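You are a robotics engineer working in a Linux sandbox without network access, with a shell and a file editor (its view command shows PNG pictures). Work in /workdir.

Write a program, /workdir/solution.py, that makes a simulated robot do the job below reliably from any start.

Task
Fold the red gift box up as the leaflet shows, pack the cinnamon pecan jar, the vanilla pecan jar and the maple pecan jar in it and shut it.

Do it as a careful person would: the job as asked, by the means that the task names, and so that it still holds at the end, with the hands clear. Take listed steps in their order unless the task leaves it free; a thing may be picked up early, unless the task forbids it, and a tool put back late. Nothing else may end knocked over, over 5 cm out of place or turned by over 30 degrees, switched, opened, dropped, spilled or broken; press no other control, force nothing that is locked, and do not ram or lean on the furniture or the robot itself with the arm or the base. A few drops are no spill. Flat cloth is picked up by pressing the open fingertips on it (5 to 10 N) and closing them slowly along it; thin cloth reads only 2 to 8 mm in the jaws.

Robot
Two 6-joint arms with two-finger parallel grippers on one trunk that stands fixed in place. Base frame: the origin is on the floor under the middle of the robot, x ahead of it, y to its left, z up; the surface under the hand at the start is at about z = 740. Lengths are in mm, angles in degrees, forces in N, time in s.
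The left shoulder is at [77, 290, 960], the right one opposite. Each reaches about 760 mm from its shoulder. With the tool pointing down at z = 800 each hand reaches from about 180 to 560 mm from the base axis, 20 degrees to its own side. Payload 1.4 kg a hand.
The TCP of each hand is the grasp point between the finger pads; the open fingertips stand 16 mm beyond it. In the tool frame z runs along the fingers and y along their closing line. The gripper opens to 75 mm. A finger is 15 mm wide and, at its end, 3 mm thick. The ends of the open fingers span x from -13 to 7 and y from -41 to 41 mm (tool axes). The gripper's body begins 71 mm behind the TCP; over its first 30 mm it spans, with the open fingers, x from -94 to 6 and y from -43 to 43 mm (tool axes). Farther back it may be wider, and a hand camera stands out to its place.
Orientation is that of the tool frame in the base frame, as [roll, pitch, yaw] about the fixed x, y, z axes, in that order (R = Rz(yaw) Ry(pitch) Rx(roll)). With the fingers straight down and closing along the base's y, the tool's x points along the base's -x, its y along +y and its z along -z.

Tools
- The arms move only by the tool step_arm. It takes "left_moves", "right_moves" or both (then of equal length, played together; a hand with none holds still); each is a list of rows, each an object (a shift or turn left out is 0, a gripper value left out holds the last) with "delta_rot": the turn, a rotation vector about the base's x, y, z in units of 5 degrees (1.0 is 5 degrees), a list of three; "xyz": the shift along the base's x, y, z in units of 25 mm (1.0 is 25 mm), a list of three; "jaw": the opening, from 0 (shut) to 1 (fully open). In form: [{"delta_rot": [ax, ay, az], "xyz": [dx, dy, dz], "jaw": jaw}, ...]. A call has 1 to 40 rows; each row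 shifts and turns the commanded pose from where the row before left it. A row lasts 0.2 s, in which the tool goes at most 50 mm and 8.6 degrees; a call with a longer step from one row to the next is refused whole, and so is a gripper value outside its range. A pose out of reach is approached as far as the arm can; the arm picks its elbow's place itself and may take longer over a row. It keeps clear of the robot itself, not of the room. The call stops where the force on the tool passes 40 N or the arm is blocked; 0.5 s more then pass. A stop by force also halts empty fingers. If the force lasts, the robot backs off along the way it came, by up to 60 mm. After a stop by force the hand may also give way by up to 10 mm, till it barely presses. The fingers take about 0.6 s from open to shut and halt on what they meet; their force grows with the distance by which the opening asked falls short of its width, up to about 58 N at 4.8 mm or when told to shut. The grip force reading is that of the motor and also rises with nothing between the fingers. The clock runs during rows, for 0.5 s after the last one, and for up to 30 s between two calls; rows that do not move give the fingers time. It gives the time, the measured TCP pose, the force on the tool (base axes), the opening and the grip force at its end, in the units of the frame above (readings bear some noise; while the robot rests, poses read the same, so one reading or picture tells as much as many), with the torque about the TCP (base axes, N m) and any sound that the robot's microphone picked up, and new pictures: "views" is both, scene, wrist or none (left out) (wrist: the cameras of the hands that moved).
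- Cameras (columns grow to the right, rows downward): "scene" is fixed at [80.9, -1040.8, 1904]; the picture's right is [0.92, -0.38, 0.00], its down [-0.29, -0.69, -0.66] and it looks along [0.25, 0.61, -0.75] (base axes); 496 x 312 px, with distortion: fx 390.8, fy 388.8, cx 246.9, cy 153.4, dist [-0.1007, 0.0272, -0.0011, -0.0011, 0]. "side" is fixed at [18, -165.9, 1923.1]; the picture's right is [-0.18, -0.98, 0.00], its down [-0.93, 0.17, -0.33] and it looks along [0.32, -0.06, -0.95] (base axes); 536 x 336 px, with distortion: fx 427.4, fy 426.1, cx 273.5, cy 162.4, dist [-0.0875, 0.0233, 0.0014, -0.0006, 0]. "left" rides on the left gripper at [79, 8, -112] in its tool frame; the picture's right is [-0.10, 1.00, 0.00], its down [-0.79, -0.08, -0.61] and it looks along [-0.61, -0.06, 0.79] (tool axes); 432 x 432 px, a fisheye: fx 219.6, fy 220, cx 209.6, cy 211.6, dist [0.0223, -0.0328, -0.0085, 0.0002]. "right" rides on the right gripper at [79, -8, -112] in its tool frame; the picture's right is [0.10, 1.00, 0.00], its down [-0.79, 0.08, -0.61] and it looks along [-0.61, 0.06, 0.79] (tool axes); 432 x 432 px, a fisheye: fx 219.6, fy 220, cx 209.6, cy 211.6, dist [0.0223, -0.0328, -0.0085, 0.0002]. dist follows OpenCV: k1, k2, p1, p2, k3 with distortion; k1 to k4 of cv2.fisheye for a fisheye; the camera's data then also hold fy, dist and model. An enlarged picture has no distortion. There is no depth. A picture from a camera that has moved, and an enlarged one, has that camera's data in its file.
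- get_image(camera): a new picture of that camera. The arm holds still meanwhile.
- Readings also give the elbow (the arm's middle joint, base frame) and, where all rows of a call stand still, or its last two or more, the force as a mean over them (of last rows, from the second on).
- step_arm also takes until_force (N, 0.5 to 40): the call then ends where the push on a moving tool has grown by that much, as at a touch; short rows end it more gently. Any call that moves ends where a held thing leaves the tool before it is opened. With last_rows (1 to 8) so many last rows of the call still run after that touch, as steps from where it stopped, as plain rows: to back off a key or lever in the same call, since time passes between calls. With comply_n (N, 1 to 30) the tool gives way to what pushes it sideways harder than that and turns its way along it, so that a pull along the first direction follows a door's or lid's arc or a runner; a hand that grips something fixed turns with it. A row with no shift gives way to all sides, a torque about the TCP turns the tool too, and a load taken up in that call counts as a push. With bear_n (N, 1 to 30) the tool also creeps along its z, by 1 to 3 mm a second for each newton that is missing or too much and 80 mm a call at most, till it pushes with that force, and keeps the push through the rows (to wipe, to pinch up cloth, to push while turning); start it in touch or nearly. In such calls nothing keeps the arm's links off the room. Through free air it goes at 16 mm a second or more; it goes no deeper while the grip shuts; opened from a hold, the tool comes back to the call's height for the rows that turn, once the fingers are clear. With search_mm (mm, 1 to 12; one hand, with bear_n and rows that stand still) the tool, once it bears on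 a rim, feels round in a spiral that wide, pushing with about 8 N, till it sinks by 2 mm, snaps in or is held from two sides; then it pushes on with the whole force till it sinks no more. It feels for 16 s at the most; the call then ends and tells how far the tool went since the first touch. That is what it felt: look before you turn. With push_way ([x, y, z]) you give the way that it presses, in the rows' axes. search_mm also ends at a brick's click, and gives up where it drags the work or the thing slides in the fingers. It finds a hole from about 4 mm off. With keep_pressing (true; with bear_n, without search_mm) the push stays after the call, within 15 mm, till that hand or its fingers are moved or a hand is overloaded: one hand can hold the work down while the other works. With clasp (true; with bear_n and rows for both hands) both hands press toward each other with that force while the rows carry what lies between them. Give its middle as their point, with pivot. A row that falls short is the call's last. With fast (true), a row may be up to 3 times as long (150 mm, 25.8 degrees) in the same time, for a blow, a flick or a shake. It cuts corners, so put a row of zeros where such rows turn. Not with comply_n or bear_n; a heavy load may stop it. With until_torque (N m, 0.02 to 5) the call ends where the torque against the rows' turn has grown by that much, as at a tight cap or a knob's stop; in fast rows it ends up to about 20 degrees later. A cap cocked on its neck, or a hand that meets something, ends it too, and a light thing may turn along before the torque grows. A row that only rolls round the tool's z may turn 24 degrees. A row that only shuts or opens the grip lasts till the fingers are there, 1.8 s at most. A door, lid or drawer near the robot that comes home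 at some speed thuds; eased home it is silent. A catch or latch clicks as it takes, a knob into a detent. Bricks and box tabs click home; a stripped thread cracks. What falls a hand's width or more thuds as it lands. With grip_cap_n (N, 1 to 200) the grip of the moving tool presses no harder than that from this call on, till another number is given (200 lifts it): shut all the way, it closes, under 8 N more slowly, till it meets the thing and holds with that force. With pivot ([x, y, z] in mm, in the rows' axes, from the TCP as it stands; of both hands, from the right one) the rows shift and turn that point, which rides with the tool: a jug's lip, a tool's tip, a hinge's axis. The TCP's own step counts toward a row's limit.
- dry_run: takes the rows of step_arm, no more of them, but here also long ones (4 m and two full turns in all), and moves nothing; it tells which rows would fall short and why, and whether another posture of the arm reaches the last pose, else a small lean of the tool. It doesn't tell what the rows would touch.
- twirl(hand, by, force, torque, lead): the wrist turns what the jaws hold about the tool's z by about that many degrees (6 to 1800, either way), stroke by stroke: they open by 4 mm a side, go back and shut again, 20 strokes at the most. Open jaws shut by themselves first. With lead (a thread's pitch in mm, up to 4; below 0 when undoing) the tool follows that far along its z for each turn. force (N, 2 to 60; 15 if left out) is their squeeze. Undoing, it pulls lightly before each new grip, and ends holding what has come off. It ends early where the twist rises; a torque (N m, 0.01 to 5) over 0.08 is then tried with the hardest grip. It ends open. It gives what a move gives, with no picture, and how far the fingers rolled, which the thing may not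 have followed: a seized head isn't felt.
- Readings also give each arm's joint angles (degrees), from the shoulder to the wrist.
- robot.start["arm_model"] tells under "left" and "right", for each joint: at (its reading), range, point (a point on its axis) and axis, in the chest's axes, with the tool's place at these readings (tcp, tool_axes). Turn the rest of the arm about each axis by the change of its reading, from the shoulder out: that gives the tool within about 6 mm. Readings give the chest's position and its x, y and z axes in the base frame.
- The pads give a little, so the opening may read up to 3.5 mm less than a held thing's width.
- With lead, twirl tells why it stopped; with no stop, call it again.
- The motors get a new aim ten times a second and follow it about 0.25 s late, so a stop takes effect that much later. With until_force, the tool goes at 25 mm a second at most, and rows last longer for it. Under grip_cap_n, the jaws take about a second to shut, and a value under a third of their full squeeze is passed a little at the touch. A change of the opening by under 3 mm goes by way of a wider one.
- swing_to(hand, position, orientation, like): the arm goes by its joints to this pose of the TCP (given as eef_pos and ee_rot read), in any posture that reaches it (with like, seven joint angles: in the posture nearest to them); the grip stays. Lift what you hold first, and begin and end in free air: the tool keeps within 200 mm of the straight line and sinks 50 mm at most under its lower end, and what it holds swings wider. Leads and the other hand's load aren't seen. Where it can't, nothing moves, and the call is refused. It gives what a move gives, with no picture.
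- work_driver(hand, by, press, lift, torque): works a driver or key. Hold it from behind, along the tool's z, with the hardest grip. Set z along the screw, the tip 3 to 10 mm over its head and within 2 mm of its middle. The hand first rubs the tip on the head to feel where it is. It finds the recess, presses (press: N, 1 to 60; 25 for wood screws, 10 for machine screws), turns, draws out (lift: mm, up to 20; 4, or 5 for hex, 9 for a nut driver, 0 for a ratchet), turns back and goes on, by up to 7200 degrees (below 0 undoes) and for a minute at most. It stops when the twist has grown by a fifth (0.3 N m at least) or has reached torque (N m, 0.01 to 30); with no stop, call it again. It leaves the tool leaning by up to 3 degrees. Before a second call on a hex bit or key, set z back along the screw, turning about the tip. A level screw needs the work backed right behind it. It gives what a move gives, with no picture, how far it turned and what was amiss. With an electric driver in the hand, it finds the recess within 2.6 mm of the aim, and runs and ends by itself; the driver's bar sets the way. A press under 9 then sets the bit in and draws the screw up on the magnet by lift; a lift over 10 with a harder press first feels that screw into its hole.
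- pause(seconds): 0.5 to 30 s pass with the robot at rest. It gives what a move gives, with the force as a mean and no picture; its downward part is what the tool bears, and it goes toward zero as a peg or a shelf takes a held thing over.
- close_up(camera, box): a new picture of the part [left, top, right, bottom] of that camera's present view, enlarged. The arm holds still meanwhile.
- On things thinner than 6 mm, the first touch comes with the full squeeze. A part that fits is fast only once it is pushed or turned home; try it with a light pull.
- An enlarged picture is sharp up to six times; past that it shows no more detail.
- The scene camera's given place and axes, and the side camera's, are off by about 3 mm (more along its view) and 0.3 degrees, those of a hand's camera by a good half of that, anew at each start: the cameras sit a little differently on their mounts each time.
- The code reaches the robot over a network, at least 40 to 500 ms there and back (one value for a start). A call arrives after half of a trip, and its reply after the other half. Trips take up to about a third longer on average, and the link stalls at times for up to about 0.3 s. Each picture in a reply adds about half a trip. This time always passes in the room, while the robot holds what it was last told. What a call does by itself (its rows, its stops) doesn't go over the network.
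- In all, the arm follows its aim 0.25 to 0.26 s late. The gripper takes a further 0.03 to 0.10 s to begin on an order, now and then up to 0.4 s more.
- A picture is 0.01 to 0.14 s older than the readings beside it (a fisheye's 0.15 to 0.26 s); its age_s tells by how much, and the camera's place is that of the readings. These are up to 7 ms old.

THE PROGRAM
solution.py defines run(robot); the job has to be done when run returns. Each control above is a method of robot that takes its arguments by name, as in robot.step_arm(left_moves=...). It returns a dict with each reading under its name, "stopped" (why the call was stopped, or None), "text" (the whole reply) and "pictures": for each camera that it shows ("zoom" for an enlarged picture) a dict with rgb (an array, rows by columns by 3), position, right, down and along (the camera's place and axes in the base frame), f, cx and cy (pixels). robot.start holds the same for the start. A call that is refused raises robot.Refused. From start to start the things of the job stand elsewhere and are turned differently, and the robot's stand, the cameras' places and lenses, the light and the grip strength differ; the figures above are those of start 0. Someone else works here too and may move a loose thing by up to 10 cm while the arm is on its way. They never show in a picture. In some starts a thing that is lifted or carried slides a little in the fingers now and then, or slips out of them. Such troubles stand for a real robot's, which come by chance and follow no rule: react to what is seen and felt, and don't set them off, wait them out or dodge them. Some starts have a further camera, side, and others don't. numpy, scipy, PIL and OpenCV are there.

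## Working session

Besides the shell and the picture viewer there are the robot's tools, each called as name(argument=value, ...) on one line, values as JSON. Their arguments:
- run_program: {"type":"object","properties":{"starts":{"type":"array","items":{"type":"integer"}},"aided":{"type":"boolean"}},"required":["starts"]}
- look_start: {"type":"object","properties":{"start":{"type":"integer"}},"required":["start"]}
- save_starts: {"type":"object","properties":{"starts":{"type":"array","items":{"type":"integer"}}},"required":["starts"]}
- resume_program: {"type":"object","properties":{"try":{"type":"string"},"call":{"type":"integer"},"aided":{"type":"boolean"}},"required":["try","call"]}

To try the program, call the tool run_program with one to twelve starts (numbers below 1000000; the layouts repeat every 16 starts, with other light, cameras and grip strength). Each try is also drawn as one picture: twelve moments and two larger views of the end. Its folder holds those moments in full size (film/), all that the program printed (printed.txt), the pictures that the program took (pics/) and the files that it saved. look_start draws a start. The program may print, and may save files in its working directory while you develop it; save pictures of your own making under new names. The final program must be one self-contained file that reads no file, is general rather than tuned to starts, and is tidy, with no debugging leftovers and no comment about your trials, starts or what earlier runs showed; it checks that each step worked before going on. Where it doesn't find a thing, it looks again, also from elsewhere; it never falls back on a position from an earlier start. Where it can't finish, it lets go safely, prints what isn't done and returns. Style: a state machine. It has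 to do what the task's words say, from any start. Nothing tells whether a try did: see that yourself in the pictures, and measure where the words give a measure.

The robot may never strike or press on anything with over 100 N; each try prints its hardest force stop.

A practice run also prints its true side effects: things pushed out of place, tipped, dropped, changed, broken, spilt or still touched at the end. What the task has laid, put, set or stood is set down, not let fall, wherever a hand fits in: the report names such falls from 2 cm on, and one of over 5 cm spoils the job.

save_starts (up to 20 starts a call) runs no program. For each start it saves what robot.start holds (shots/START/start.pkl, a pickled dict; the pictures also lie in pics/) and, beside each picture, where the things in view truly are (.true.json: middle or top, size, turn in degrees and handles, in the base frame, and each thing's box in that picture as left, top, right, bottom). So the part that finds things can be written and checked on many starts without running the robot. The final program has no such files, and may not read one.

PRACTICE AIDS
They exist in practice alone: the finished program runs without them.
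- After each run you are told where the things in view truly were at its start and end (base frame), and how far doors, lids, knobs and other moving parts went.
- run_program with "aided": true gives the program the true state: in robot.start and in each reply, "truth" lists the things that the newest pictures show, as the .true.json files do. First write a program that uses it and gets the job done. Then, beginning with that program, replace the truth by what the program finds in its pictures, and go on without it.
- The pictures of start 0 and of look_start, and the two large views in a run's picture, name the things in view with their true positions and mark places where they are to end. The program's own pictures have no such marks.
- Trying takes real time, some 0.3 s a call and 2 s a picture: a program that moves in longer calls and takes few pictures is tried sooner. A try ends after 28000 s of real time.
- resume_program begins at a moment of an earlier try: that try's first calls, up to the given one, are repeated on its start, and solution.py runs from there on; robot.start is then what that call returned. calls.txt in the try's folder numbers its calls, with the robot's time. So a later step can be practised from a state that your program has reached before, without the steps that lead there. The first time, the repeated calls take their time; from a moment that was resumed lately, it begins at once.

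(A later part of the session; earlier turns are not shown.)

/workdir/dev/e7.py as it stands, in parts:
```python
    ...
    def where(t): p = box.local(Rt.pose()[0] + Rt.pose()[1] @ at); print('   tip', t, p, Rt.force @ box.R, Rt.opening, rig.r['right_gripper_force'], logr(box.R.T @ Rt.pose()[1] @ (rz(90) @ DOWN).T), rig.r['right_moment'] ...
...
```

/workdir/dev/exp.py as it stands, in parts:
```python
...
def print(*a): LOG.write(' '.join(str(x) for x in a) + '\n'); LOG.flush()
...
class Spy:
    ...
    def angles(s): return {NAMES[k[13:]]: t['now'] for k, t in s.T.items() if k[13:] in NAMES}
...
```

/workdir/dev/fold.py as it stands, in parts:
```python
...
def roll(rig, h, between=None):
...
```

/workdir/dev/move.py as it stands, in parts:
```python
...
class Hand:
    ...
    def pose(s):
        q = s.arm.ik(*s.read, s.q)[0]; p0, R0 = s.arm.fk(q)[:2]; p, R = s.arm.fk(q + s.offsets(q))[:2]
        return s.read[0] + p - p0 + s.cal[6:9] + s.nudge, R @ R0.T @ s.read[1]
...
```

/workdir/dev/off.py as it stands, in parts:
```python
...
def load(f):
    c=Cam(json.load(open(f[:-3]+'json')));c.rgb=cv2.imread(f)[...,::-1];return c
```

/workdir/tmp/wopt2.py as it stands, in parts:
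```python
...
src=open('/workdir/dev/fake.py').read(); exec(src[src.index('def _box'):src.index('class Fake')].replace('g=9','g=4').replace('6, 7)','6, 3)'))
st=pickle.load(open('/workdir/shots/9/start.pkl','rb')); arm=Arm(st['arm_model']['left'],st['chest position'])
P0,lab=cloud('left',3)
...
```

View /workdir/tmp/a.png

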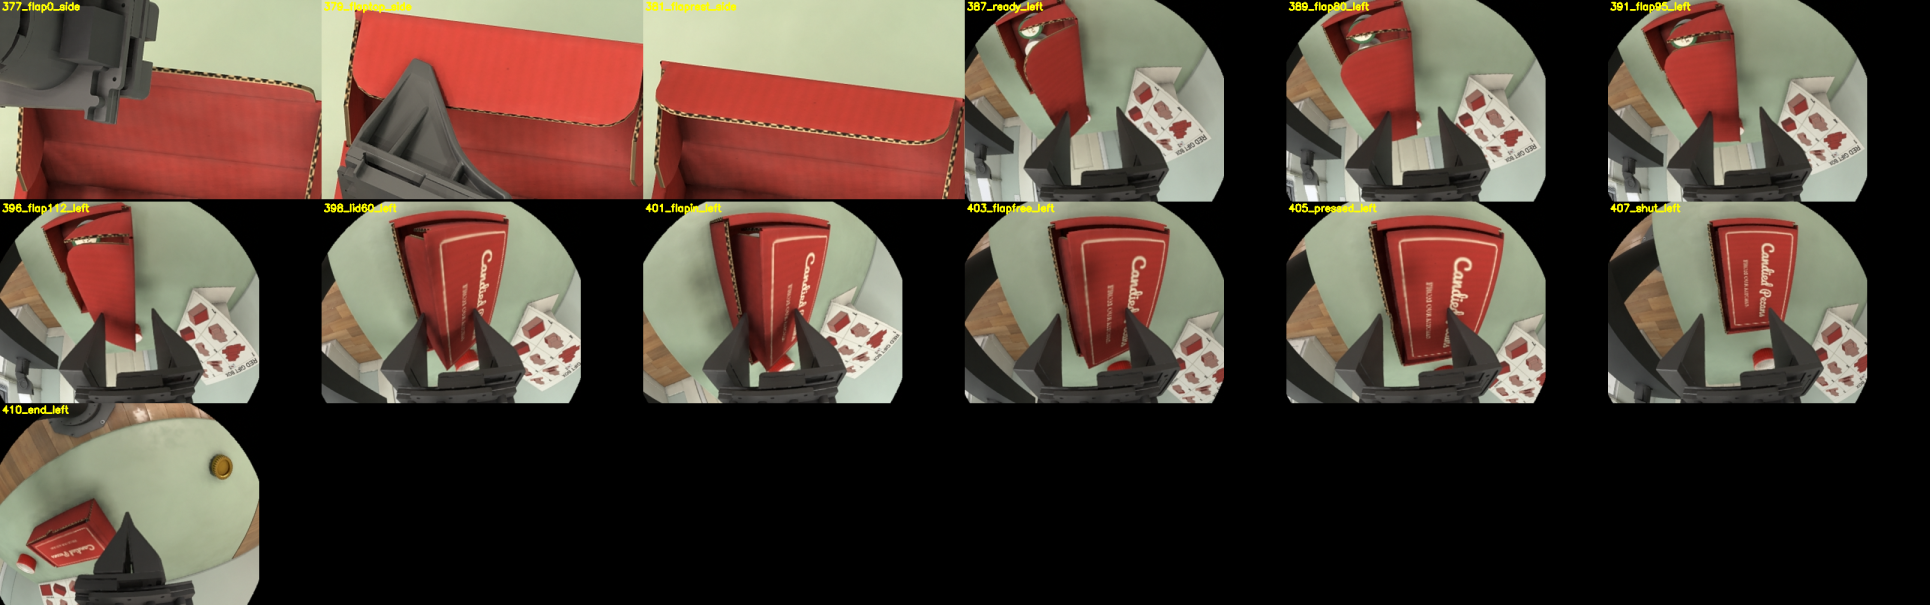

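```bash
mkdir -p /workdir/src && cd /workdir
cat > src/a_geometry.py <<'E'
"""Folds the red gift box from its flat blank, packs the three pecan jars in it and shuts it.

The hand cameras match a model of the folding blank to the box's outline. That gives the box's
place, the angle of each crease and the true place of each hand. Card springs back, so every
crease is bent well past the angle at which it is to stay. Units: mm, degrees, N.
"""
import copy
import itertools
import re
from collections import Counter, namedtuple

import cv2
import numpy as np
from scipy.optimize import minimize


# ---------------------------------------------------------------- geometry

def vec(*values):
    return np.array(values, float)


UP = vec(0, 0, 1)
ZERO = vec(0, 0, 0)
DOWN = np.diag([-1.0, 1.0, -1.0])
TABLE = 740.0


def rotation(turn):
    """The matrix of a rotation vector."""
    return cv2.Rodrigues(np.radians(np.asarray(turn, float)))[0]


def turn_of(matrix):
    """The rotation vector of a matrix."""
    axis = vec(matrix[2, 1] - matrix[1, 2], matrix[0, 2] - matrix[2, 0], matrix[1, 0] - matrix[0, 1])
    size = np.linalg.norm(axis) + 1e-12
    return axis / size * np.degrees(np.arctan2(size, np.trace(matrix) - 1))


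def rx(angle):
    return rotation((angle, 0, 0))


def ry(angle):
    return rotation((0, angle, 0))


def rz(angle):
    return rotation((0, 0, angle))


def cos_sin(angle):
    return np.cos(np.radians(angle)), np.sin(np.radians(angle))


def unit(v):
    return v / (np.linalg.norm(v, axis=-1, keepdims=True) + 1e-12)


def wrap(angle):
    return (angle + 180) % 360 - 180


def arc(*angles, step=7.5):
    """Angles that lead through the given ones in small steps."""
    return [a for start, end in zip(angles, angles[1:])
            for a in np.linspace(start, end, int(abs(end - start) / step) + 2)[1:]]


class Arm:
    """The kinematics of one arm."""
    JOINTS = [0, 1, 3, 4, 5, 6]

    def __init__(self, model, chest):
        self.home = np.array(model['at'])[self.JOINTS]
        self.range = np.array(model['range'])[self.JOINTS]
        self.points = np.array(model['point'])[self.JOINTS] + chest
        self.axes = unit(np.array(model['axis'], float)[self.JOINTS])
        self.tcp = np.array(model['tcp']) + chest
        u, _, vt = np.linalg.svd(np.array(model['tool_axes']).T)
        self.tool = u @ vt

    def forward(self, joints):
        """The tool's place and axes, and a point and the direction of each joint's axis."""
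        turn, shift, points, axes = np.eye(3), ZERO, [], []
        for point, axis, angle in zip(self.points, self.axes, joints - self.home):
            points.append(turn @ point + shift)
            axes.append(turn @ axis)
            turn = turn @ rotation(axis * angle)
            shift = points[-1] - turn @ point
        return turn @ self.tcp + shift, turn @ self.tool, np.array(points), np.array(axes)

    def inverse(self, position, tool, joints, offsets=0):
        """Joint angles near the given ones for a pose, and by how much they miss it."""
        for _ in range(60):
            place, now, points, axes = self.forward(joints)
            error = np.r_[position - place, 200 * np.radians(turn_of(tool @ now.T))]
            if np.linalg.norm(error) < 0.05:
                break
            jacobian = np.vstack([np.cross(axes, place - points).T, 200 * axes.T])
            step = np.degrees(np.linalg.solve(jacobian.T @ jacobian + 30 * np.eye(6), jacobian.T @ error))
            step *= min(1, 20 / (np.abs(step).max() + 1e-9))
            joints = np.clip(joints + step, self.range[:, 0] + offsets, self.range[:, 1] + offsets)
        return joints, np.linalg.norm(error)


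E
cat > src/b_box.py <<'E'
# ---------------------------------------------------------------- the box

# Blank coordinates: the origin is the middle of the base, x runs toward the lid, y to the left.
Panel = namedtuple('Panel', 'parent hinge outward outline')
HALF_CARD = 1.5


def make_panels():
    def mirrored(half):
        return half + [(x, -y) for x, y in half[::-1]]

    panels = {
        'base': Panel(None, None, None, mirrored([(-56.5, 103.2), (56.5, 103.2)])),
        'front': Panel('base', (-56.5, 0), (-1, 0), mirrored(
            [(-56.5, 100.7), (-121.7, 100.7), (-121.7, 11), (-116.2, 9.5), (-112.2, 5.5), (-110.7, 0.5)])),
        'back': Panel('base', (56.5, 0), (1, 0), mirrored([(56.5, 100.7), (121.7, 100.7)])),
        'lid': Panel('back', (121.7, 0), (1, 0), mirrored([(121.7, 92.5), (231.6, 92.5)])),
        'flap': Panel('lid', (231.6, 0), (1, 0), mirrored(
            [(231.6, 87.7), (266, 87.7), (275.2, 85.9), (283, 80.7), (288.2, 72.9), (290, 63.7)])),
    }
    ear = [(60, 100), (60, 148), (64, 152), (103.5, 152), (118, 127), (119.5, 100)]
    wing = [(124.5, 92), (125.5, 103), (129, 113), (135, 123), (144, 132), (171, 148), (205, 148), (224.5, 92)]
    outer = [(-56.5, 103.2), (-58, 109), (-58, 168.6), (58, 168.6), (58, 109), (56.5, 103.2)]
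    for tag, side in (('L', 1), ('R', -1)):
        for name, parent, crease, outline in (
                ('outer', 'base', 103.2, outer),
                ('top', 'outer' + tag, 168.2, [(-53.7, 168.2), (-53.7, 175.1), (53.7, 175.1), (53.7, 168.2)]),
                ('inner', 'top' + tag, 175.1, [(-53.7, 175.1), (-51, 238.2), (51, 238.2), (53.7, 175.1)]),
                ('front_ear', 'front', 100, [(-x, y) for x, y in ear]),
                ('back_ear', 'back', 100, ear),
                ('wing', 'lid', 92, wing)):
            panels[name + tag] = Panel(parent, (0, side * crease), (0, side), [(x, side * y) for x, y in outline])
    return panels


PANELS = make_panels()
CREASES = list(PANELS)[1:]


def both(**angles):
    """The same angles for the left and the right crease of each name."""
    return {name + tag: angle for name, angle in angles.items() for tag in 'LR'}


def rest_angle(bent):
    """The angle to which a crease springs back from that bend."""
    return 0.58 * (bent - 13)


def crease_moment(width, angle):
    """The moment in N mm that bends a fresh crease of that width to that angle."""
    return 0.02 * width * min(angle, 5.7 + 0.43 * angle)


def frames(angles):
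    """Each panel's turn and shift from blank coordinates to box coordinates (z = 0 on the table)."""
    result = {'base': (np.eye(3), HALF_CARD * UP)}
    for name in CREASES:
        panel = PANELS[name]
        turn, shift = result[panel.parent]
        hinge = vec(*panel.hinge, 0)
        fold = rotation(vec(panel.outward[1], -panel.outward[0], 0) * angles.get(name, 0))
        result[name] = turn @ fold, shift + turn @ (hinge - fold @ hinge)
    return result


def panel_point(name, point, **angles):
    """A point of a panel in box coordinates, with the creases at those angles."""
    turn, shift = frames(angles)[name]
    return turn @ vec(*point) + shift


class Place:
    """A place and heading on the table."""

    def __init__(self, x, y, yaw):
        self.x, self.y, self.yaw = x, y, yaw
        self.pose = vec(x, y, yaw)
        self.axes = rz(yaw)
        self.origin = vec(x, y, TABLE)

    def world(self, points):
        return np.asarray(points, float) @ self.axes.T + self.origin

    def local(self, points):
        return (np.asarray(points, float) - self.origin) @ self.axes


class Box(Place):
    """Where the box lies and how far each crease is folded."""

    def __init__(self, x, y, yaw, angles=None):
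        super().__init__(x, y, yaw)
        self.angles = {**dict.fromkeys(CREASES, 0.0), **(angles or {})}

    def __getitem__(self, crease):
        return self.angles[crease]

    def least(self, name):
        return min(self[name + 'L'], self[name + 'R'])

    def moved(self, pose):
        return Box(*pose, self.angles)

    def folded(self, angles):
        return Box(*self.pose, {**self.angles, **angles})

    def panel_poses(self):
        turns, shifts = zip(*frames(self.angles).values())
        return self.axes @ np.array(turns), self.world(shifts)


def on_panels(poses, panels, points):
    """Blank points, each of its own panel, in the base frame."""
    return np.einsum('nij,nj->ni', poses[0][panels], points) + poses[1][panels]


def sample_outlines(gap=5.0):
    """Points round every panel, with the panel's number and the outward normal."""
    numbers, points, normals = [], [], []
    for number, panel in enumerate(PANELS.values()):
        corners = np.array(panel.outline, float)
        sense = np.sign(cv2.contourArea(corners.astype('f4'), True))
        for start, end in zip(corners, np.roll(corners, -1, 0)):
            count = int(round(np.linalg.norm(end - start) / gap))
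            along = unit(end - start)
            for share in (np.arange(count) + 0.5) / max(count, 1):
                numbers.append(number)
                points.append([*(start + share * (end - start)), 0])
                normals.append([sense * along[1], -sense * along[0], 0])
    return np.array(numbers), np.array(points), np.array(normals)


def draw_panels():
    masks = np.zeros((len(PANELS), 900, 1000), np.uint8)
    for mask, panel in zip(masks, PANELS.values()):
        cv2.fillPoly(mask, [np.round((np.array(panel.outline) + MASK_ORIGIN)[:, ::-1] * 2).astype('i4')], 1)
    return masks.astype(bool)


EDGE_PANEL, EDGE_POINT, EDGE_NORMAL = sample_outlines()
EDGE_SPLITS = np.flatnonzero(np.diff(EDGE_PANEL)) + 1
MASK_ORIGIN = vec(140, 250)
PANEL_MASKS = draw_panels()


def meets_card(box, eye, rays):
    """Which of the rays from the eye meet a panel."""
    met = np.zeros(len(rays), bool)
    for mask, turn, shift in zip(PANEL_MASKS, *box.panel_poses()):
        start, ways = (eye - shift) @ turn, rays @ turn
        reach = (np.sign(start[2]) * HALF_CARD - start[2]) / (ways[:, 2] + 1e-12)
        spots = (start[:2] + reach[:, None] * ways[:, :2] + MASK_ORIGIN) * 2
        rows, columns = np.clip(np.round(spots), 0, np.array(mask.shape) - 1).astype(int).T
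        met |= (reach > 0) & mask[rows, columns]
    return met


E
cat > src/c_vision.py <<'E'
# ---------------------------------------------------------------- seeing the box

def sample(image, pixels):
    return cv2.remap(image, pixels[..., 0].astype('f4'), pixels[..., 1].astype('f4'), cv2.INTER_LINEAR)


class View:
    """A picture with its camera, and which of its pixels show red card or the bare table."""

    def __init__(self, picture):
        self.rgb = np.asarray(picture['rgb']).astype('f4')
        self.position = vec(*picture['position'])
        u, _, vt = np.linalg.svd(np.array([picture['right'], picture['down'], picture['along']], float).T)
        self.axes = u @ vt
        self.focal = vec(picture['f'], picture.get('fy', picture['f']))
        self.centre = vec(picture['cx'], picture['cy'])
        self.fisheye = picture.get('model') == 'fisheye'
        self.distortion = vec(*picture.get('dist', np.zeros(5)))

        red, green, blue = cv2.split(self.rgb)
        light = red + green + blue + 30
        self.excess = red - 2 * green + blue
        self.redness = self.excess / light
        tint = cv2.blur(np.dstack([self.redness, (red - blue) / light]), (3, 3))
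        greenish = (tint[..., 0] < -0.03) & (light > 270)
        table_tint = np.median(tint[greenish], 0) if greenish.any() else vec(-0.1, 0)
        self.card = (tint[..., 0] > 0.17) & (light > 70)
        self.table = (np.abs(tint - table_tint) < (0.045, 0.07)).all(-1) & (light > 200)

    def to_pixels(self, rays):
        """Where rays, given in the camera's axes, fall in the picture."""
        k = self.distortion
        if self.fisheye:
            radius = np.hypot(rays[..., 0], rays[..., 1]) + 1e-9
            angle = np.minimum(np.arctan2(radius, rays[..., 2]), 1.35)
            bent = angle * np.polyval([*k[::-1], 1], angle ** 2)
            return rays[..., :2] * (bent / radius)[..., None] * self.focal + self.centre
        depth = np.maximum(rays[..., 2], 1e-3)
        x, y = rays[..., 0] / depth, rays[..., 1] / depth
        square = np.minimum(x * x + y * y, 2.5)
        gain = np.polyval([k[4], k[1], k[0], 1], square)
        return np.stack([x * gain + 2 * k[2] * x * y + k[3] * (square + 2 * x * x),
                         y * gain + 2 * k[3] * x * y + k[2] * (square + 2 * y * y)], -1) * self.focal + self.centre

    def project(self, points):
        return self.to_pixels((np.asarray(points, float) - self.position) @ self.axes)

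    def rays(self, pixels):
        """The pixels' lines of sight in the base frame."""
        def ray(plane):
            if not self.fisheye:
                return unit(np.c_[plane, np.ones(len(plane))])
            angle = np.linalg.norm(plane, axis=1, keepdims=True)
            return np.c_[unit(plane) * np.sin(angle), np.cos(angle)]

        plane = (pixels - self.centre) / self.focal
        for _ in range(8):
            plane = plane + (pixels - self.to_pixels(ray(plane))) / self.focal
        return ray(plane) @ self.axes.T

    def displaced(self, shift, turn):
        view = copy.copy(self)
        view.position, view.axes = self.position + shift, rotation(turn) @ self.axes
        return view

    def silhouette(self, outline):
        """The half-size mask of the panels with these outline points."""
        mask = np.zeros(self.card[::2, ::2].shape, np.uint8)
        for polygon in np.split(np.round(self.project(outline) * 8).astype('i4'), EDGE_SPLITS):
            cv2.fillPoly(mask, [polygon], 1, shift=4)
        return mask.astype(bool)


def outline_of(box):
    return on_panels(box.panel_poses(), EDGE_PANEL, EDGE_POINT)


def overlap(views, box):
    """How well the box covers the red in the views and leaves the table bare: 1 at best."""
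    outline, score = outline_of(box), 0.0
    for view in views:
        mask, card, table = view.silhouette(outline), view.card[::2, ::2], view.table[::2, ::2]
        score += (np.count_nonzero(mask & card) - np.count_nonzero(mask & table)) / (np.count_nonzero(card) + 50)
    return score / len(views)


def rough_place(views, box, reach, tries=60):
    """Shifts and turns the box to where it best covers the red; reach is the first step's size."""
    simplex = box.pose + np.vstack([ZERO, np.diag([reach, reach, reach / 3])])
    best = minimize(lambda pose: -overlap(views, box.moved(pose)), box.pose, method='Nelder-Mead',
                    options={'initial_simplex': simplex, 'maxfev': tries, 'xatol': 0.7, 'fatol': 1})
    return box.moved((best.x[0], best.x[1], wrap(best.x[2])))


def rough_angles(views, box, creases):
    """Tries each of these creases over its whole range, with a slight preference for where it is."""
    expected = box
    for name in list(creases) * 2:
        trials = [box.folded({name: angle}) for angle in expected[name] + np.arange(-132, 133, 6) if -45 < angle < 125]
        box = max(trials, key=lambda trial: overlap(views, trial) - 2e-4 * min(abs(trial[name] - expected[name]), 30))
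    return box


def search_box(views, box):
    """Looks for the box all over the middle of the table, at any heading."""
    middle = box.local(outline_of(box)).mean(0)
    starts = [box.moved((*(vec(x, y, 0) - rz(yaw) @ middle)[:2], yaw))
              for x in (340, 420, 500) for y in range(-240, 241, 80) for yaw in range(-180, 180, 30)]
    starts.sort(key=lambda start: -overlap(views, start))
    by_heading = {start.yaw: start for start in starts[::-1]}
    best = max((rough_place(views, start, 35, 45) for start in by_heading.values()), key=lambda b: overlap(views, b))
    return rough_place(views, best, 12)


def align_view(view, box):
    """The view moved so that the box it shows lies roughly where the box is."""
    seen = rough_place([view], box, 20)
    return view.displaced(box.world(seen.local(view.position)) - view.position, wrap(box.yaw - seen.yaw) * UP)


def match_outline(view, box, radius):
    """Points of the box's outline, each with the edge of the red that lies within radius pixels of it."""
    poses = box.panel_poses()
    facing = np.sign(((view.position - poses[1]) * poses[0][:, :, 2]).sum(1))
    points = EDGE_POINT + np.outer(facing[EDGE_PANEL], HALF_CARD * UP)
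    places = on_panels(poses, EDGE_PANEL, points)
    pixels = view.project(places)
    along = view.project(on_panels(poses, EDGE_PANEL, points + np.cross(EDGE_NORMAL, UP))) - pixels
    outward = view.project(on_panels(poses, EDGE_PANEL, points + EDGE_NORMAL)) - pixels
    normals = unit(along[:, ::-1] * (1, -1))
    normals *= np.sign((outward * normals).sum(1))[:, None]

    shown = (pixels > 4).all(1) & (pixels < np.array(view.card.shape[::-1]) - 5).all(1)
    shown &= (places - view.position) @ view.axes[:, 2] > 20
    if view.fisheye:
        shown &= np.linalg.norm(pixels - view.centre, axis=1) < 0.98 * view.focal[0]
    kept = np.flatnonzero(shown)
    for beyond in (1.5, 4):
        kept = kept[~meets_card(box, view.position, view.rays(pixels[kept] + beyond * normals[kept]))]
    pixels, normals = pixels[kept], normals[kept]
    if not len(kept):
        return kept, points[kept], pixels, normals

    steps = np.arange(-radius - 2.5, radius + 2.51, 0.5)
    lines = pixels[:, None] + steps[None, :, None] * normals[:, None]
    excess, redness, green = (sample(image, lines) for image in (view.excess, view.redness, view.rgb[..., 1]))
    is_edge = (redness[:, :-10] > 0.17) & (redness[:, 10:] < 0.08)
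    is_edge &= green[:, 10:] > np.maximum(1.2 * green[:, :-10], 70)
    strength = redness[:, 3:-7] - redness[:, 7:-3] - 0.002 * np.abs(steps[5:-5])
    rows, first = np.arange(len(kept)), np.argmax(np.where(is_edge, strength, -9), 1)
    drops = np.maximum(-np.diff(excess[rows[:, None], first[:, None] + np.arange(11)]), 0) ** 2 + 1e-6
    offsets = steps[first] + drops @ (np.arange(10) * 0.5 + 0.25) / drops.sum(1)
    found = is_edge[rows, first]
    return EDGE_PANEL[kept[found]], points[kept[found]], (pixels + normals * offsets[:, None])[found], normals[found]


Fit = namedtuple('Fit', 'box views covariances hits')


def fit_outline(views, box, box_spread, view_spreads, radii=(12, 8, 5, 3, 3)):
    """Refines the box and the cameras' places from the outline.

    box_spread is how far x, y, yaw and each crease may be off, view_spreads the same as
    (mm, degrees) for each camera. hits counts the outline points that agree in each view.
    """
    size = 3 + len(CREASES)
    prior = np.r_[box.pose, [box[name] for name in CREASES], np.zeros(6 * len(views))]
    spread = np.r_[box_spread, np.repeat(np.ravel(view_spreads), 3)]
    free = np.flatnonzero(spread)

    def unpack(state):
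        return (Box(*state[:3], dict(zip(CREASES, state[3:size]))),
                [view.displaced(*change) for view, change in zip(views, state[size:].reshape(-1, 2, 3))])

    def misses(state, matches):
        trial, cameras = unpack(state)
        poses = trial.panel_poses()
        return [((camera.project(on_panels(poses, panels, points)) - edges) * normals).sum(1)
                for camera, (panels, points, edges, normals) in zip(cameras, matches)]

    state = prior.copy()
    for radius in radii:
        trial, cameras = unpack(state)
        matches = [match_outline(camera, trial, radius) for camera in cameras]
        miss = np.concatenate(misses(state, matches))
        jacobian = np.stack([(np.concatenate(misses(state + 0.01 * change, matches)) - miss) / 0.01
                             for change in np.eye(len(state))[free]], 1)
        step = np.zeros(len(free))
        for scale in radius / (1 + 0.7 * np.arange(8)):
            weights = (3 / radius) ** 2 / (1 + ((miss + jacobian @ step) / scale) ** 2)
            normal = jacobian.T @ (jacobian * weights[:, None]) + np.diag(spread[free] ** -2.0)
            step = np.linalg.solve(normal, -jacobian.T @ (weights * miss) - (state - prior)[free] / spread[free] ** 2)
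        state[free] += step
    covariance = np.zeros((len(state), len(state)))
    covariance[np.ix_(free, free)] = np.linalg.inv(normal)
    return Fit(*unpack(state), [covariance[k:k + 6, k:k + 6] for k in range(size, len(state), 6)],
               [int((np.abs(miss) < 1.5).sum()) for miss in misses(state, matches)])


def spreads(box, slide, loose=()):
    """How far the box's place and each crease may be off what is believed of them."""
    return np.r_[slide, slide, slide / 3, [12 if name in loose else 1.5 if box[name] else 0 for name in CREASES]]


E
cat > src/d_table.py <<'E'
# ---------------------------------------------------------------- seeing the jars and the table

JARS = ('cinnamon', 'vanilla', 'maple')
JAR_RADIUS, JAR_HEIGHT, LABEL_RADIUS = 24, 43, 18


def grid(low, high, cell, height):
    """Points that cover a rectangle at a height over the table."""
    x, y = np.meshgrid(np.arange(low[0], high[0], cell), np.arange(low[1], high[1], cell), indexing='ij')
    return np.stack([x, y, np.full(x.shape, TABLE + height)], -1).astype(float)


Lid = namedtuple('Lid', 'jar spot score')


def find_lids(view, low=(130, -640), high=(800, 640), height=JAR_HEIGHT, cell=2.0):
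    """The jar lids within a rectangle: pale discs in a yellow, white or green rim."""
    points = grid(low, high, cell, height)
    pale = cv2.blur(sample(view.rgb, view.project(points)).min(-1), (2, 2))
    ways = np.array([cos_sin(angle) for angle in range(0, 360, 24)])

    def ring(radius):
        return np.array([np.roll(pale, tuple(np.round(-way * radius / cell).astype(int)), (0, 1)) for way in ways])

    lids = []
    for radius in (LABEL_RADIUS, JAR_RADIUS):
        inner, outer = ring(radius - 3.5), ring(radius + 3.5)
        contrast = np.sort((inner - outer) / (inner + 40), 0)[2]
        count, labels = cv2.connectedComponents((contrast > 0.06).astype(np.uint8))
        for label in range(1, count):
            weights = contrast[labels == label]
            middle = np.average(points[labels == label], 0, weights ** 2) - vec(cell, cell, 0) / 2
            paper, rim = (np.median(sample(view.rgb, view.project(middle + r * np.c_[ways, 0 * ways[:, 0]])[None])[0], 0)
                          for r in (LABEL_RADIUS - 4, JAR_RADIUS - 3))
            red, green, blue = rim / (paper + 1)
            jar = 'maple' if red < 0.85 * green else 'cinnamon' if blue < 0.82 * green else 'vanilla'
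            bright = paper.min() > max(0.72 * paper.max(), 110) and (jar == 'maple' or green > 0.65)
            if bright and (jar == 'vanilla') == (radius == JAR_RADIUS):
                lids.append(Lid(jar, middle[:2], weights.max() * min(len(weights), 6) / 6))
    return lids


def find_jars(views):
    """For each jar that the views show, the spot on which they agree best."""
    lids = [lid for view in views for lid in find_lids(view)]
    spots = {}
    for jar in JARS:
        own = [lid for lid in lids if lid.jar == jar]
        groups = [[other for other in own if np.linalg.norm(other.spot - lid.spot) < 25] for lid in own]
        if groups:
            best = max(groups, key=lambda group: sum(lid.score for lid in group))
            spots[jar] = np.average([lid.spot for lid in best], 0, [lid.score for lid in best])
    return spots


class TableMap:
    """The table top and the things on it, other than the blank and the jars."""
    LOW, HIGH, CELL = vec(100, -700), vec(860, 700), 4

    def __init__(self, views, box, jars):
        points = grid(self.LOW, self.HIGH, self.CELL, 0)
        self.spots = points[..., :2]
        bare = np.any([sample(view.table.astype('f4'), view.project(points)) > 0.9 for view in views], 0)
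        bare = cv2.medianBlur(bare.astype(np.uint8), 5)
        blank = np.zeros_like(bare)
        for polygon in np.split(self.cells(outline_of(box)[:, :2])[:, ::-1].astype('i4'), EDGE_SPLITS):
            cv2.fillPoly(blank, [polygon], 1)
        blank = cv2.dilate(blank, np.ones((5, 5), np.uint8))
        _, parts = cv2.connectedComponents(cv2.morphologyEx(bare | blank, cv2.MORPH_OPEN, np.ones((5, 5), np.uint8)))
        joined = parts == parts[tuple(self.cells(box.pose[:2]))]
        top = cv2.fillConvexPoly(np.zeros_like(bare), cv2.convexHull(cv2.findNonZero(bare * joined)), 1)
        self.inland = self.distances(top)
        things = (self.inland > 12) & (bare == 0) & (blank == 0)
        for spot in jars.values():
            things &= np.linalg.norm(self.spots - spot, axis=-1) > JAR_RADIUS + 16
        things = cv2.morphologyEx(things.astype(np.uint8), cv2.MORPH_OPEN, np.ones((6, 6), np.uint8))
        self.free = self.distances(1 - things)
        self.front = self.spots[top.sum(1) > 0.6 * top.sum(1).max(), 0, 0].min()

    def distances(self, mask):
        return cv2.distanceTransform(mask, cv2.DIST_L2, 5).clip(max=1000) * self.CELL

    def cells(self, spots):
        return np.clip(np.round((spots - self.LOW) / self.CELL), 0, np.array(self.spots.shape[:2]) - 1).astype(int)

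    def clearance(self, spots, jars=()):
        """How far each spot is from the nearest thing, counting jars at the given spots."""
        cells = self.cells(spots)
        return np.min([self.free[cells[..., 0], cells[..., 1]]]
                      + [np.linalg.norm(spots - jar, axis=-1) - JAR_RADIUS for jar in jars], 0)


E
cat > dev/t_see.py <<'E'
import glob,pickle,json,time,sys
for f in sorted(glob.glob('/workdir/src/[a-d]_*.py')): exec(open(f).read())
np.set_printoptions(precision=1,suppress=True,linewidth=200)
for n in sorted(int(d.split('/')[-1]) for d in glob.glob('/workdir/shots/*')):
    s=pickle.load(open('/workdir/shots/%d/start.pkl'%n,'rb')); T={}
    for f in glob.glob('/workdir/shots/%d/pics/*.true.json'%n):
        d=json.load(open(f)); d=d if isinstance(d,list) else d.get('things',d)
        for t in d: T[t['name']]=t
    t=T['red gift box']; true=vec(*t['centre'][:2],t['yaw']+90); t0=time.time()
    views=[View(s['pictures'][k]) for k in ('scene','left','right')]
    b=search_box(views,Box(0,0,0)); v2=views[:1]+[align_view(v,b) for v in views[1:]]
    fit=fit_outline(v2,b,spreads(b,20),[(3,.3),(15,5),(15,5)],(16,12,8,5,3,3))
    L=[(k[0],l.jar[0],int(np.linalg.norm(l.spot-T[l.jar+' pecan jar']['centre'][:2])),round(float(l.score),2)) for k,v in zip(('scene','left','right'),fit.views) for l in find_lids(v)]
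    print(n,t['centre'][2],wrap(b.pose-true),wrap(fit.box.pose-true),fit.hits,'%.2f %.1fs'%(overlap(fit.views,fit.box),time.time()-t0),' '.join('%s%s:%d/%.2f'%l for l in L))
E
python3 dev/t_see.py
```

```text
0 741.0 [-0.6 -2.9 -0.1] [ 2.3 -1.  -0.1] [300, 314, 316] 0.89 1.2s sm:2/0.46 sv:879/0.01 sv:883/0.01 sv:886/0.01 sv:882/0.01 lc:352/0.16 lc:2/0.28 lv:1/0.22 rm:2/0.30 rv:836/0.09
1 741.0 [-4.5  2.6 -1.3] [ 1.3 -1.   0.6] [298, 202, 297] 0.89 1.1s sv:1/0.14 lv:4/0.15 lv:227/0.09 rm:1/0.47 rv:630/0.08 rv:625/0.01 rv:1/0.20
2 741.0 [0.1 5.8 1.2] [-4.9 -1.6  0.2] [322, 193, 241] 0.87 1.2s sm:2/0.50 sv:673/0.10 sv:680/0.04 sv:666/0.01 sv:99/0.29 sv:9/0.15 lc:6/0.25 rm:2/0.33 rv:8/0.10
3 742.0 [-7.2 -7.   1. ] [-4.9 -2.9  0.5] [316, 217, 294] 0.92 1.2s sv:583/0.09 sv:7/0.12 sv:695/0.02 sv:689/0.01 lc:262/0.03 lc:259/0.15 lv:568/0.16 lv:488/0.10 lv:564/0.01 rc:6/0.17 rv:654/0.08 rv:7/0.14 rv:573/0.01 rv:877/0.01
4 741.0 [-2.2  4.5  1.2] [-4.   3.2 -0.1] [298, 212, 314] 0.87 1.2s sm:5/0.47 sv:631/0.10 sv:639/0.02 sv:241/0.05 lc:5/0.42 lv:5/0.30 rm:4/0.34 rc:6/0.14 rv:590/0.10 rv:6/0.21 rv:555/0.16
5 741.0 [-1.3  2.5  0.3] [ 1.2  0.3 -0.1] [333, 299, 235] 0.85 1.2s sm:1/0.40 sv:4/0.14 sv:810/0.11 sv:815/0.02 sv:172/0.09 lm:1/0.36 lc:3/0.33 lv:94/0.05 lv:95/0.02 lv:4/0.23 lv:661/0.12 rm:1/0.47 rc:5/0.19 rv:4/0.15 rv:762/0.08
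6 741.0 [-0.5 -4.6  3. ] [-4.3 -0.2  0.5] [181, 274, 317] 0.93 1.2s sc:5/0.27 sv:925/0.09 sv:6/0.26 lc:4/0.29 lv:6/0.21 rm:2/0.42 rc:5/0.24 rv:6/0.21
7 741.0 [ 4.7  2.2 -0.1] [ 2.5 -0.4 -0.1] [328, 307, 270] 0.85 1.1s sm:2/0.41 sv:792/0.02 sv:1/0.09 lc:3/0.27 rm:1/0.44 rv:2/0.12 rv:753/0.13
8 741.0 [-7.1 -3.  -0.7] [-1.7  3.2 -0.4] [300, 294, 320] 0.90 1.2s sm:3/0.37 lc:2/0.40 lv:3/0.25 rm:3/0.49 rc:2/0.23 rv:558/0.11 rv:3/0.21
9 741.0 [1.  0.7 1.7] [-1.9 -6.8  0.1] [313, 189, 299] 0.87 1.1s sm:7/0.41 sc:7/0.20 sv:151/0.07 sv:141/0.04 sv:576/0.09 sv:94/0.01 sv:7/0.22 lc:8/0.34 lv:686/0.11 rm:6/0.49 rc:7/0.26 rv:545/0.01
10 741.0 [ 1.5 12.7  0.2] [-3.9  0.5  0.2] [327, 302, 282] 0.88 1.2s sm:2/0.40 sv:817/0.09 sv:814/0.01 sv:6/0.18 lc:182/0.14 lc:4/0.38 lv:7/0.23 rm:3/0.43 rc:4/0.25 rv:6/0.18
11 741.0 [ 7.  -2.6 -0.5] [-3.   2.1 -0. ] [314, 307, 279] 0.84 1.1s sm:3/0.39 sv:701/0.11 lv:273/0.12 lv:278/0.01 lv:267/0.01 lv:118/0.02 lv:112/0.04 lv:3/0.25 rm:4/0.47 rc:4/0.23 rv:3/0.23 rv:657/0.01 rv:653/0.03
12 741.0 [-1.5 13.3 -0.2] [-0.8  5.6 -0.2] [233, 213, 236] 0.88 1.1s sm:4/0.38 sv:211/0.12 sv:828/0.01 lc:6/0.35 lv:6/0.24 rc:6/0.19 rv:6/0.13
13 741.0 [-6.2 -0.7  1.2] [2.1 3.4 0.1] [333, 298, 265] 0.88 1.1s sv:6/0.12 sv:916/0.08 sv:207/0.08 sv:331/0.11 lc:5/0.33 lv:6/0.25 lv:855/0.01 rm:4/0.50 rc:3/0.23 rv:862/0.12
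14 741.0 [-3.7 -0.   0.4] [ 3.6 -5.2 -0.7] [324, 217, 261] 0.88 1.1s sm:4/0.44 sv:299/0.08 sv:639/0.01 sv:639/0.07 sv:139/0.01 sv:7/0.18 lv:625/0.01 rm:3/0.52 rc:8/0.24 rv:434/0.05
15 741.0 [ 6.2 -1.1 -1.6] [ 2.9 -3.6  0. ] [316, 288, 278] 0.84 1.1s sm:3/0.42 sv:683/0.03 lc:5/0.43 lv:3/0.23 rm:3/0.50 rc:5/0.28 rv:4/0.23
16 741.0 [ 3.4  1.  -0.5] [ 5.6  6.2 -0.2] [274, 313, 323] 0.89 1.2s sv:335/0.09 sv:880/0.07 sv:874/0.04 sv:329/0.01 sv:883/0.06 sv:878/0.01 sv:760/0.03 sv:398/0.15 lc:354/0.18 lc:8/0.28 lv:9/0.14 rm:7/0.41 rv:833/0.10
17 741.0 [-10.9   7.5  -1.5] [-8.3  3.4  0.6] [297, 152, 300] 0.87 1.1s sm:7/0.35 sv:372/0.01 sv:668/0.10 sv:673/0.02 sv:669/0.01 sv:14/0.18 sv:749/0.02 sv:200/0.19 lc:8/0.20 lv:13/0.20 rm:8/0.46 rv:12/0.18 rv:468/0.02 rv:484/0.03 rv:525/0.01
19 742.0 [ 1.7 -7.1  1.6] [ 2.  -1.4  0.4] [253, 241, 305] 0.85 1.1s sc:1/0.37 sv:0/0.31 sv:682/0.05 lm:6/0.37 lv:3/0.12 rc:0/0.17 rv:657/0.08 rv:0/0.16 rv:569/0.01 rv:578/0.01 rv:868/0.05
23 741.0 [3.4 3.  0.7] [-2.5  3.   0.1] [336, 308, 274] 0.87 1.1s sm:3/0.41 sv:139/0.14 sv:783/0.14 sv:772/0.01 sv:5/0.17 lc:4/0.29 rm:3/0.43 rc:6/0.17 rv:398/0.09 rv:126/0.10 rv:5/0.13 rv:802/0.01
28 741.0 [-7.  15.   1.3] [ 9.1 -3.7 -0.9] [204, 160, 245] 0.82 1.3s sm:5/0.46 sv:836/0.08 sv:838/0.09 sv:833/0.01 sv:7/0.13 sv:14/0.04 sv:43/0.08 sv:175/0.19 sv:894/0.01 lc:281/0.03 lv:12/0.08 rm:5/0.38 rv:791/0.05 rv:10/0.15 rv:637/0.07
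39 741.0 [0.1 9.3 0.2] [-3.7  3.1  0.2] [276, 228, 271] 0.86 1.3s sm:4/0.35 sv:785/0.02 sv:61/0.04 sv:844/0.01 sv:152/0.11 sv:144/0.03 sv:154/0.10 lc:330/0.20 lc:4/0.23 lv:426/0.10 lv:781/0.07 rm:4/0.45 rc:5/0.13 rv:7/0.10
103 741.0 [ 2.3 -0.5  1.4] [-4.2  4.7  0. ] [318, 301, 291] 0.90 1.3s sv:771/0.06 sv:779/0.11 sv:8/0.11 rm:6/0.51 rc:5/0.16 rv:443/0.03 rv:735/0.03 rv:8/0.12
1004 741.0 [ 2.2  6.1 -1.6] [-1.5 -3.7 -0.6] [199, 221, 256] 0.82 1.2s sm:4/0.39 sv:155/0.22 sv:165/0.01 sv:154/0.01 lv:1/0.08 rc:2/0.18 rv:1/0.14
2007 741.0 [0.4 0.1 0.5] [-6.1  2.8  0.3] [314, 300, 276] 0.86 1.4s sm:5/0.39 sv:356/0.02 sv:785/0.01 sv:366/0.08 sv:784/0.05 lc:8/0.32 lv:774/0.06 lv:775/0.01 lv:781/0.04 rm:5/0.39 rc:8/0.12 rv:735/0.01 rv:10/0.02 rv:780/0.04 rv:271/0.03
5003 741.0 [ 8.6 -7.   0.5] [-0.4 -8.4  0.3] [336, 306, 283] 0.94 1.2s sc:6/0.31 sv:8/0.24 sv:921/0.01 rm:8/0.52 rc:7/0.16 rv:9/0.19 rv:539/0.03
```

```bash
cd /workdir && python3 - <<'E'
s=open('src/d_table.py').read()
a=s.index("def find_lids"); b=s.index("def find_jars")
s=s[:a]+'''def name_lid(view, middle):
    """The jar whose lid the view shows at that point, by the colour round its pale label, or None."""
    def ring(image, radius):
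        return sample(image, view.project(middle + radius * np.c_[WAYS, np.zeros(len(WAYS))])[None])[0]

    label, rim = ring(view.rgb, LABEL_RADIUS - 4), ring(view.rgb, JAR_RADIUS - 3)
    paper = np.median(label, 0)
    even = np.sort(label.min(1))[2] > 0.78 * paper.min() and ring(view.rgb, 6)[:, 1].mean() > 0.75 * paper[1]
    standing = ring((view.table | view.card).astype('f4'), JAR_RADIUS + 9).mean() > 0.25
    if not (even and standing and paper.min() > max(0.72 * paper.max(), 110)):
        return None
    red, green, blue = np.median(rim, 0) / paper
    if red < 0.85 * green:
        return 'maple'
    if green > 0.65:
        return 'cinnamon' if blue < 0.82 * green else 'vanilla'
    return None


def find_lids(view, low=(130, -640), high=(800, 640), height=JAR_HEIGHT, cell=2.0):
    """The jar lids within a rectangle: pale discs in a yellow, white or green rim."""
    points = grid(low, high, cell, height)
    pale = cv2.blur(sample(view.rgb, view.project(points)).min(-1), (2, 2))

    def ring(radius):
        return np.array([np.roll(pale, tuple(np.round(-way * radius / cell).astype(int)), (0, 1)) for way in WAYS])

    lids = []
    for radius in (LABEL_RADIUS, JAR_RADIUS):
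        inner, outer = ring(radius - 3.5), ring(radius + 3.5)
        contrast = np.sort((inner - outer) / (inner + 40), 0)[2]
        count, labels = cv2.connectedComponents((contrast > 0.06).astype(np.uint8))
        for label in range(1, count):
            weights = contrast[labels == label]
            middle = np.average(points[labels == label], 0, weights ** 2) - vec(cell, cell, 0) / 2
            jar = name_lid(view, middle)
            if jar and len(weights) > 2 and (jar == 'vanilla') == (radius == JAR_RADIUS):
                lids.append(Lid(jar, middle[:2], weights.max()))
    return lids


'''+s[b:]
s=s.replace("Lid = namedtuple('Lid', 'jar spot score')\n\n\n","").replace("24, 43, 18\n","24, 43, 18\nWAYS = np.array([cos_sin(angle) for angle in range(0, 360, 24)])\nLid = namedtuple('Lid', 'jar spot score')\n")
open('src/d_table.py','w').write(s)
E
python3 dev/t_see.py | sed 's/ 74.*s / /'
```

```text
0 sm:2/0.46 lc:352/0.16 lc:2/0.28 lv:1/0.22 rm:2/0.30
1 lv:4/0.15 rm:1/0.47 rv:1/0.20
2 sm:2/0.50 sv:673/0.10 sv:99/0.29 sv:9/0.15 lc:6/0.25 rm:2/0.33 rv:8/0.10
3 sv:583/0.09 sv:7/0.12 lc:259/0.15 lv:488/0.10 rc:6/0.17 rv:7/0.14
4 sm:5/0.47 sv:631/0.10 lc:5/0.42 lv:5/0.30 rm:4/0.34 rc:6/0.14 rv:6/0.21
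5 sm:1/0.40 sv:4/0.14 sv:810/0.11 sv:172/0.09 lm:1/0.36 lc:3/0.33 lv:4/0.23 lv:661/0.12 rm:1/0.47 rc:5/0.19 rv:4/0.15
6 sc:5/0.27 sv:6/0.26 lc:4/0.29 rm:2/0.42 rv:6/0.21
7 sm:2/0.41 sv:1/0.09 lc:3/0.27 rm:1/0.44 rv:2/0.12 rv:753/0.13
8 sm:3/0.37 lc:2/0.40 lv:3/0.25 rm:3/0.49 rc:2/0.23 rv:3/0.21
9 sm:7/0.41 sc:7/0.20 sv:151/0.09 sv:576/0.09 sv:7/0.22 lc:8/0.34 rm:6/0.49 rc:7/0.26
10 sm:2/0.40 sv:817/0.09 sv:6/0.18 lc:182/0.14 lc:4/0.38 lv:7/0.23 rm:3/0.43 rc:4/0.25 rv:6/0.18
11 sm:3/0.39 sv:701/0.11 lv:3/0.25 rm:4/0.47 rc:4/0.23 rv:3/0.23
12 sm:4/0.38 lc:6/0.35 lv:6/0.24 rc:6/0.19 rv:6/0.13
13 sv:6/0.12 sv:207/0.08 sv:331/0.11 lc:5/0.33 lv:6/0.25 rm:4/0.50 rc:3/0.23 rv:862/0.12
14 sm:4/0.44 sv:299/0.08 sv:639/0.07 sv:7/0.18 rc:8/0.24 rv:434/0.09
15 sm:3/0.42 lc:5/0.43 lv:3/0.23 rm:3/0.50 rc:5/0.28 rv:4/0.23
16 sv:335/0.09 sv:880/0.07 sv:874/0.07 sv:883/0.07 sv:760/0.06 sv:398/0.15 lc:354/0.18 lc:8/0.28 lv:9/0.14 rm:7/0.41 rv:833/0.10
17 sm:7/0.35 sv:14/0.18 sv:200/0.19 lc:8/0.20 lv:13/0.20 rm:8/0.46 rv:12/0.18
19 sc:1/0.37 sv:0/0.31 sv:682/0.10 lm:6/0.37 lv:3/0.14 rc:0/0.17 rv:0/0.16
23 sm:3/0.41 sv:783/0.14 sv:5/0.17 lc:4/0.29 rm:3/0.43 rc:6/0.17 rv:5/0.13
28 sm:5/0.46 sv:836/0.08 sv:838/0.09 sv:7/0.13 sv:14/0.07 sv:43/0.08 rm:5/0.38 rv:10/0.15
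39 sm:4/0.35 sv:152/0.11 sv:154/0.10 lc:4/0.23 lv:781/0.07 rm:4/0.45 rc:5/0.13 rv:7/0.10
103 sv:771/0.07 sv:779/0.11 sv:8/0.11 rm:6/0.51 rc:5/0.16 rv:8/0.12
1004 sm:4/0.39 lv:1/0.08 rc:2/0.18 rv:1/0.14
2007 sm:5/0.39 sv:784/0.08 lc:8/0.32 lv:774/0.07 lv:781/0.08 rm:5/0.39 rc:8/0.12
5003 sc:6/0.31 sv:8/0.24 rm:8/0.52 rc:7/0.16 rv:9/0.19
```

```bash
cd /workdir && cat > dev/t_fp.py <<'E'
import glob,pickle,json,time,sys
for f in sorted(glob.glob('/workdir/src/[a-d]_*.py')): exec(open(f).read())
tiles=[]
for n in (0,2,3,5,6,7,10,13,17,28):
    s=pickle.load(open('/workdir/shots/%d/start.pkl'%n,'rb'))
    for k in ('scene','left','right'):
        v=View(s['pictures'][k])
        for l in find_lids(v):
            im=sample(v.rgb,v.project(grid(l.spot-55,l.spot+55.2,1,43)))[:110,:110].astype('u1').copy(); cv2.putText(im,'%d%s %s %.2f'%(n,k[0],l.jar[0],l.score),(0,10),0,.4,(0,0,255),1); tiles.append(im)
tiles+=[tiles[0]*0]*(-len(tiles)%16)
cv2.imwrite('/workdir/tmp/a.png',np.vstack([np.hstack(tiles[i:i+16]) for i in range(0,len(tiles),16)])[...,::-1])
E
python3 dev/t_fp.py
```

```text
(no output)
```

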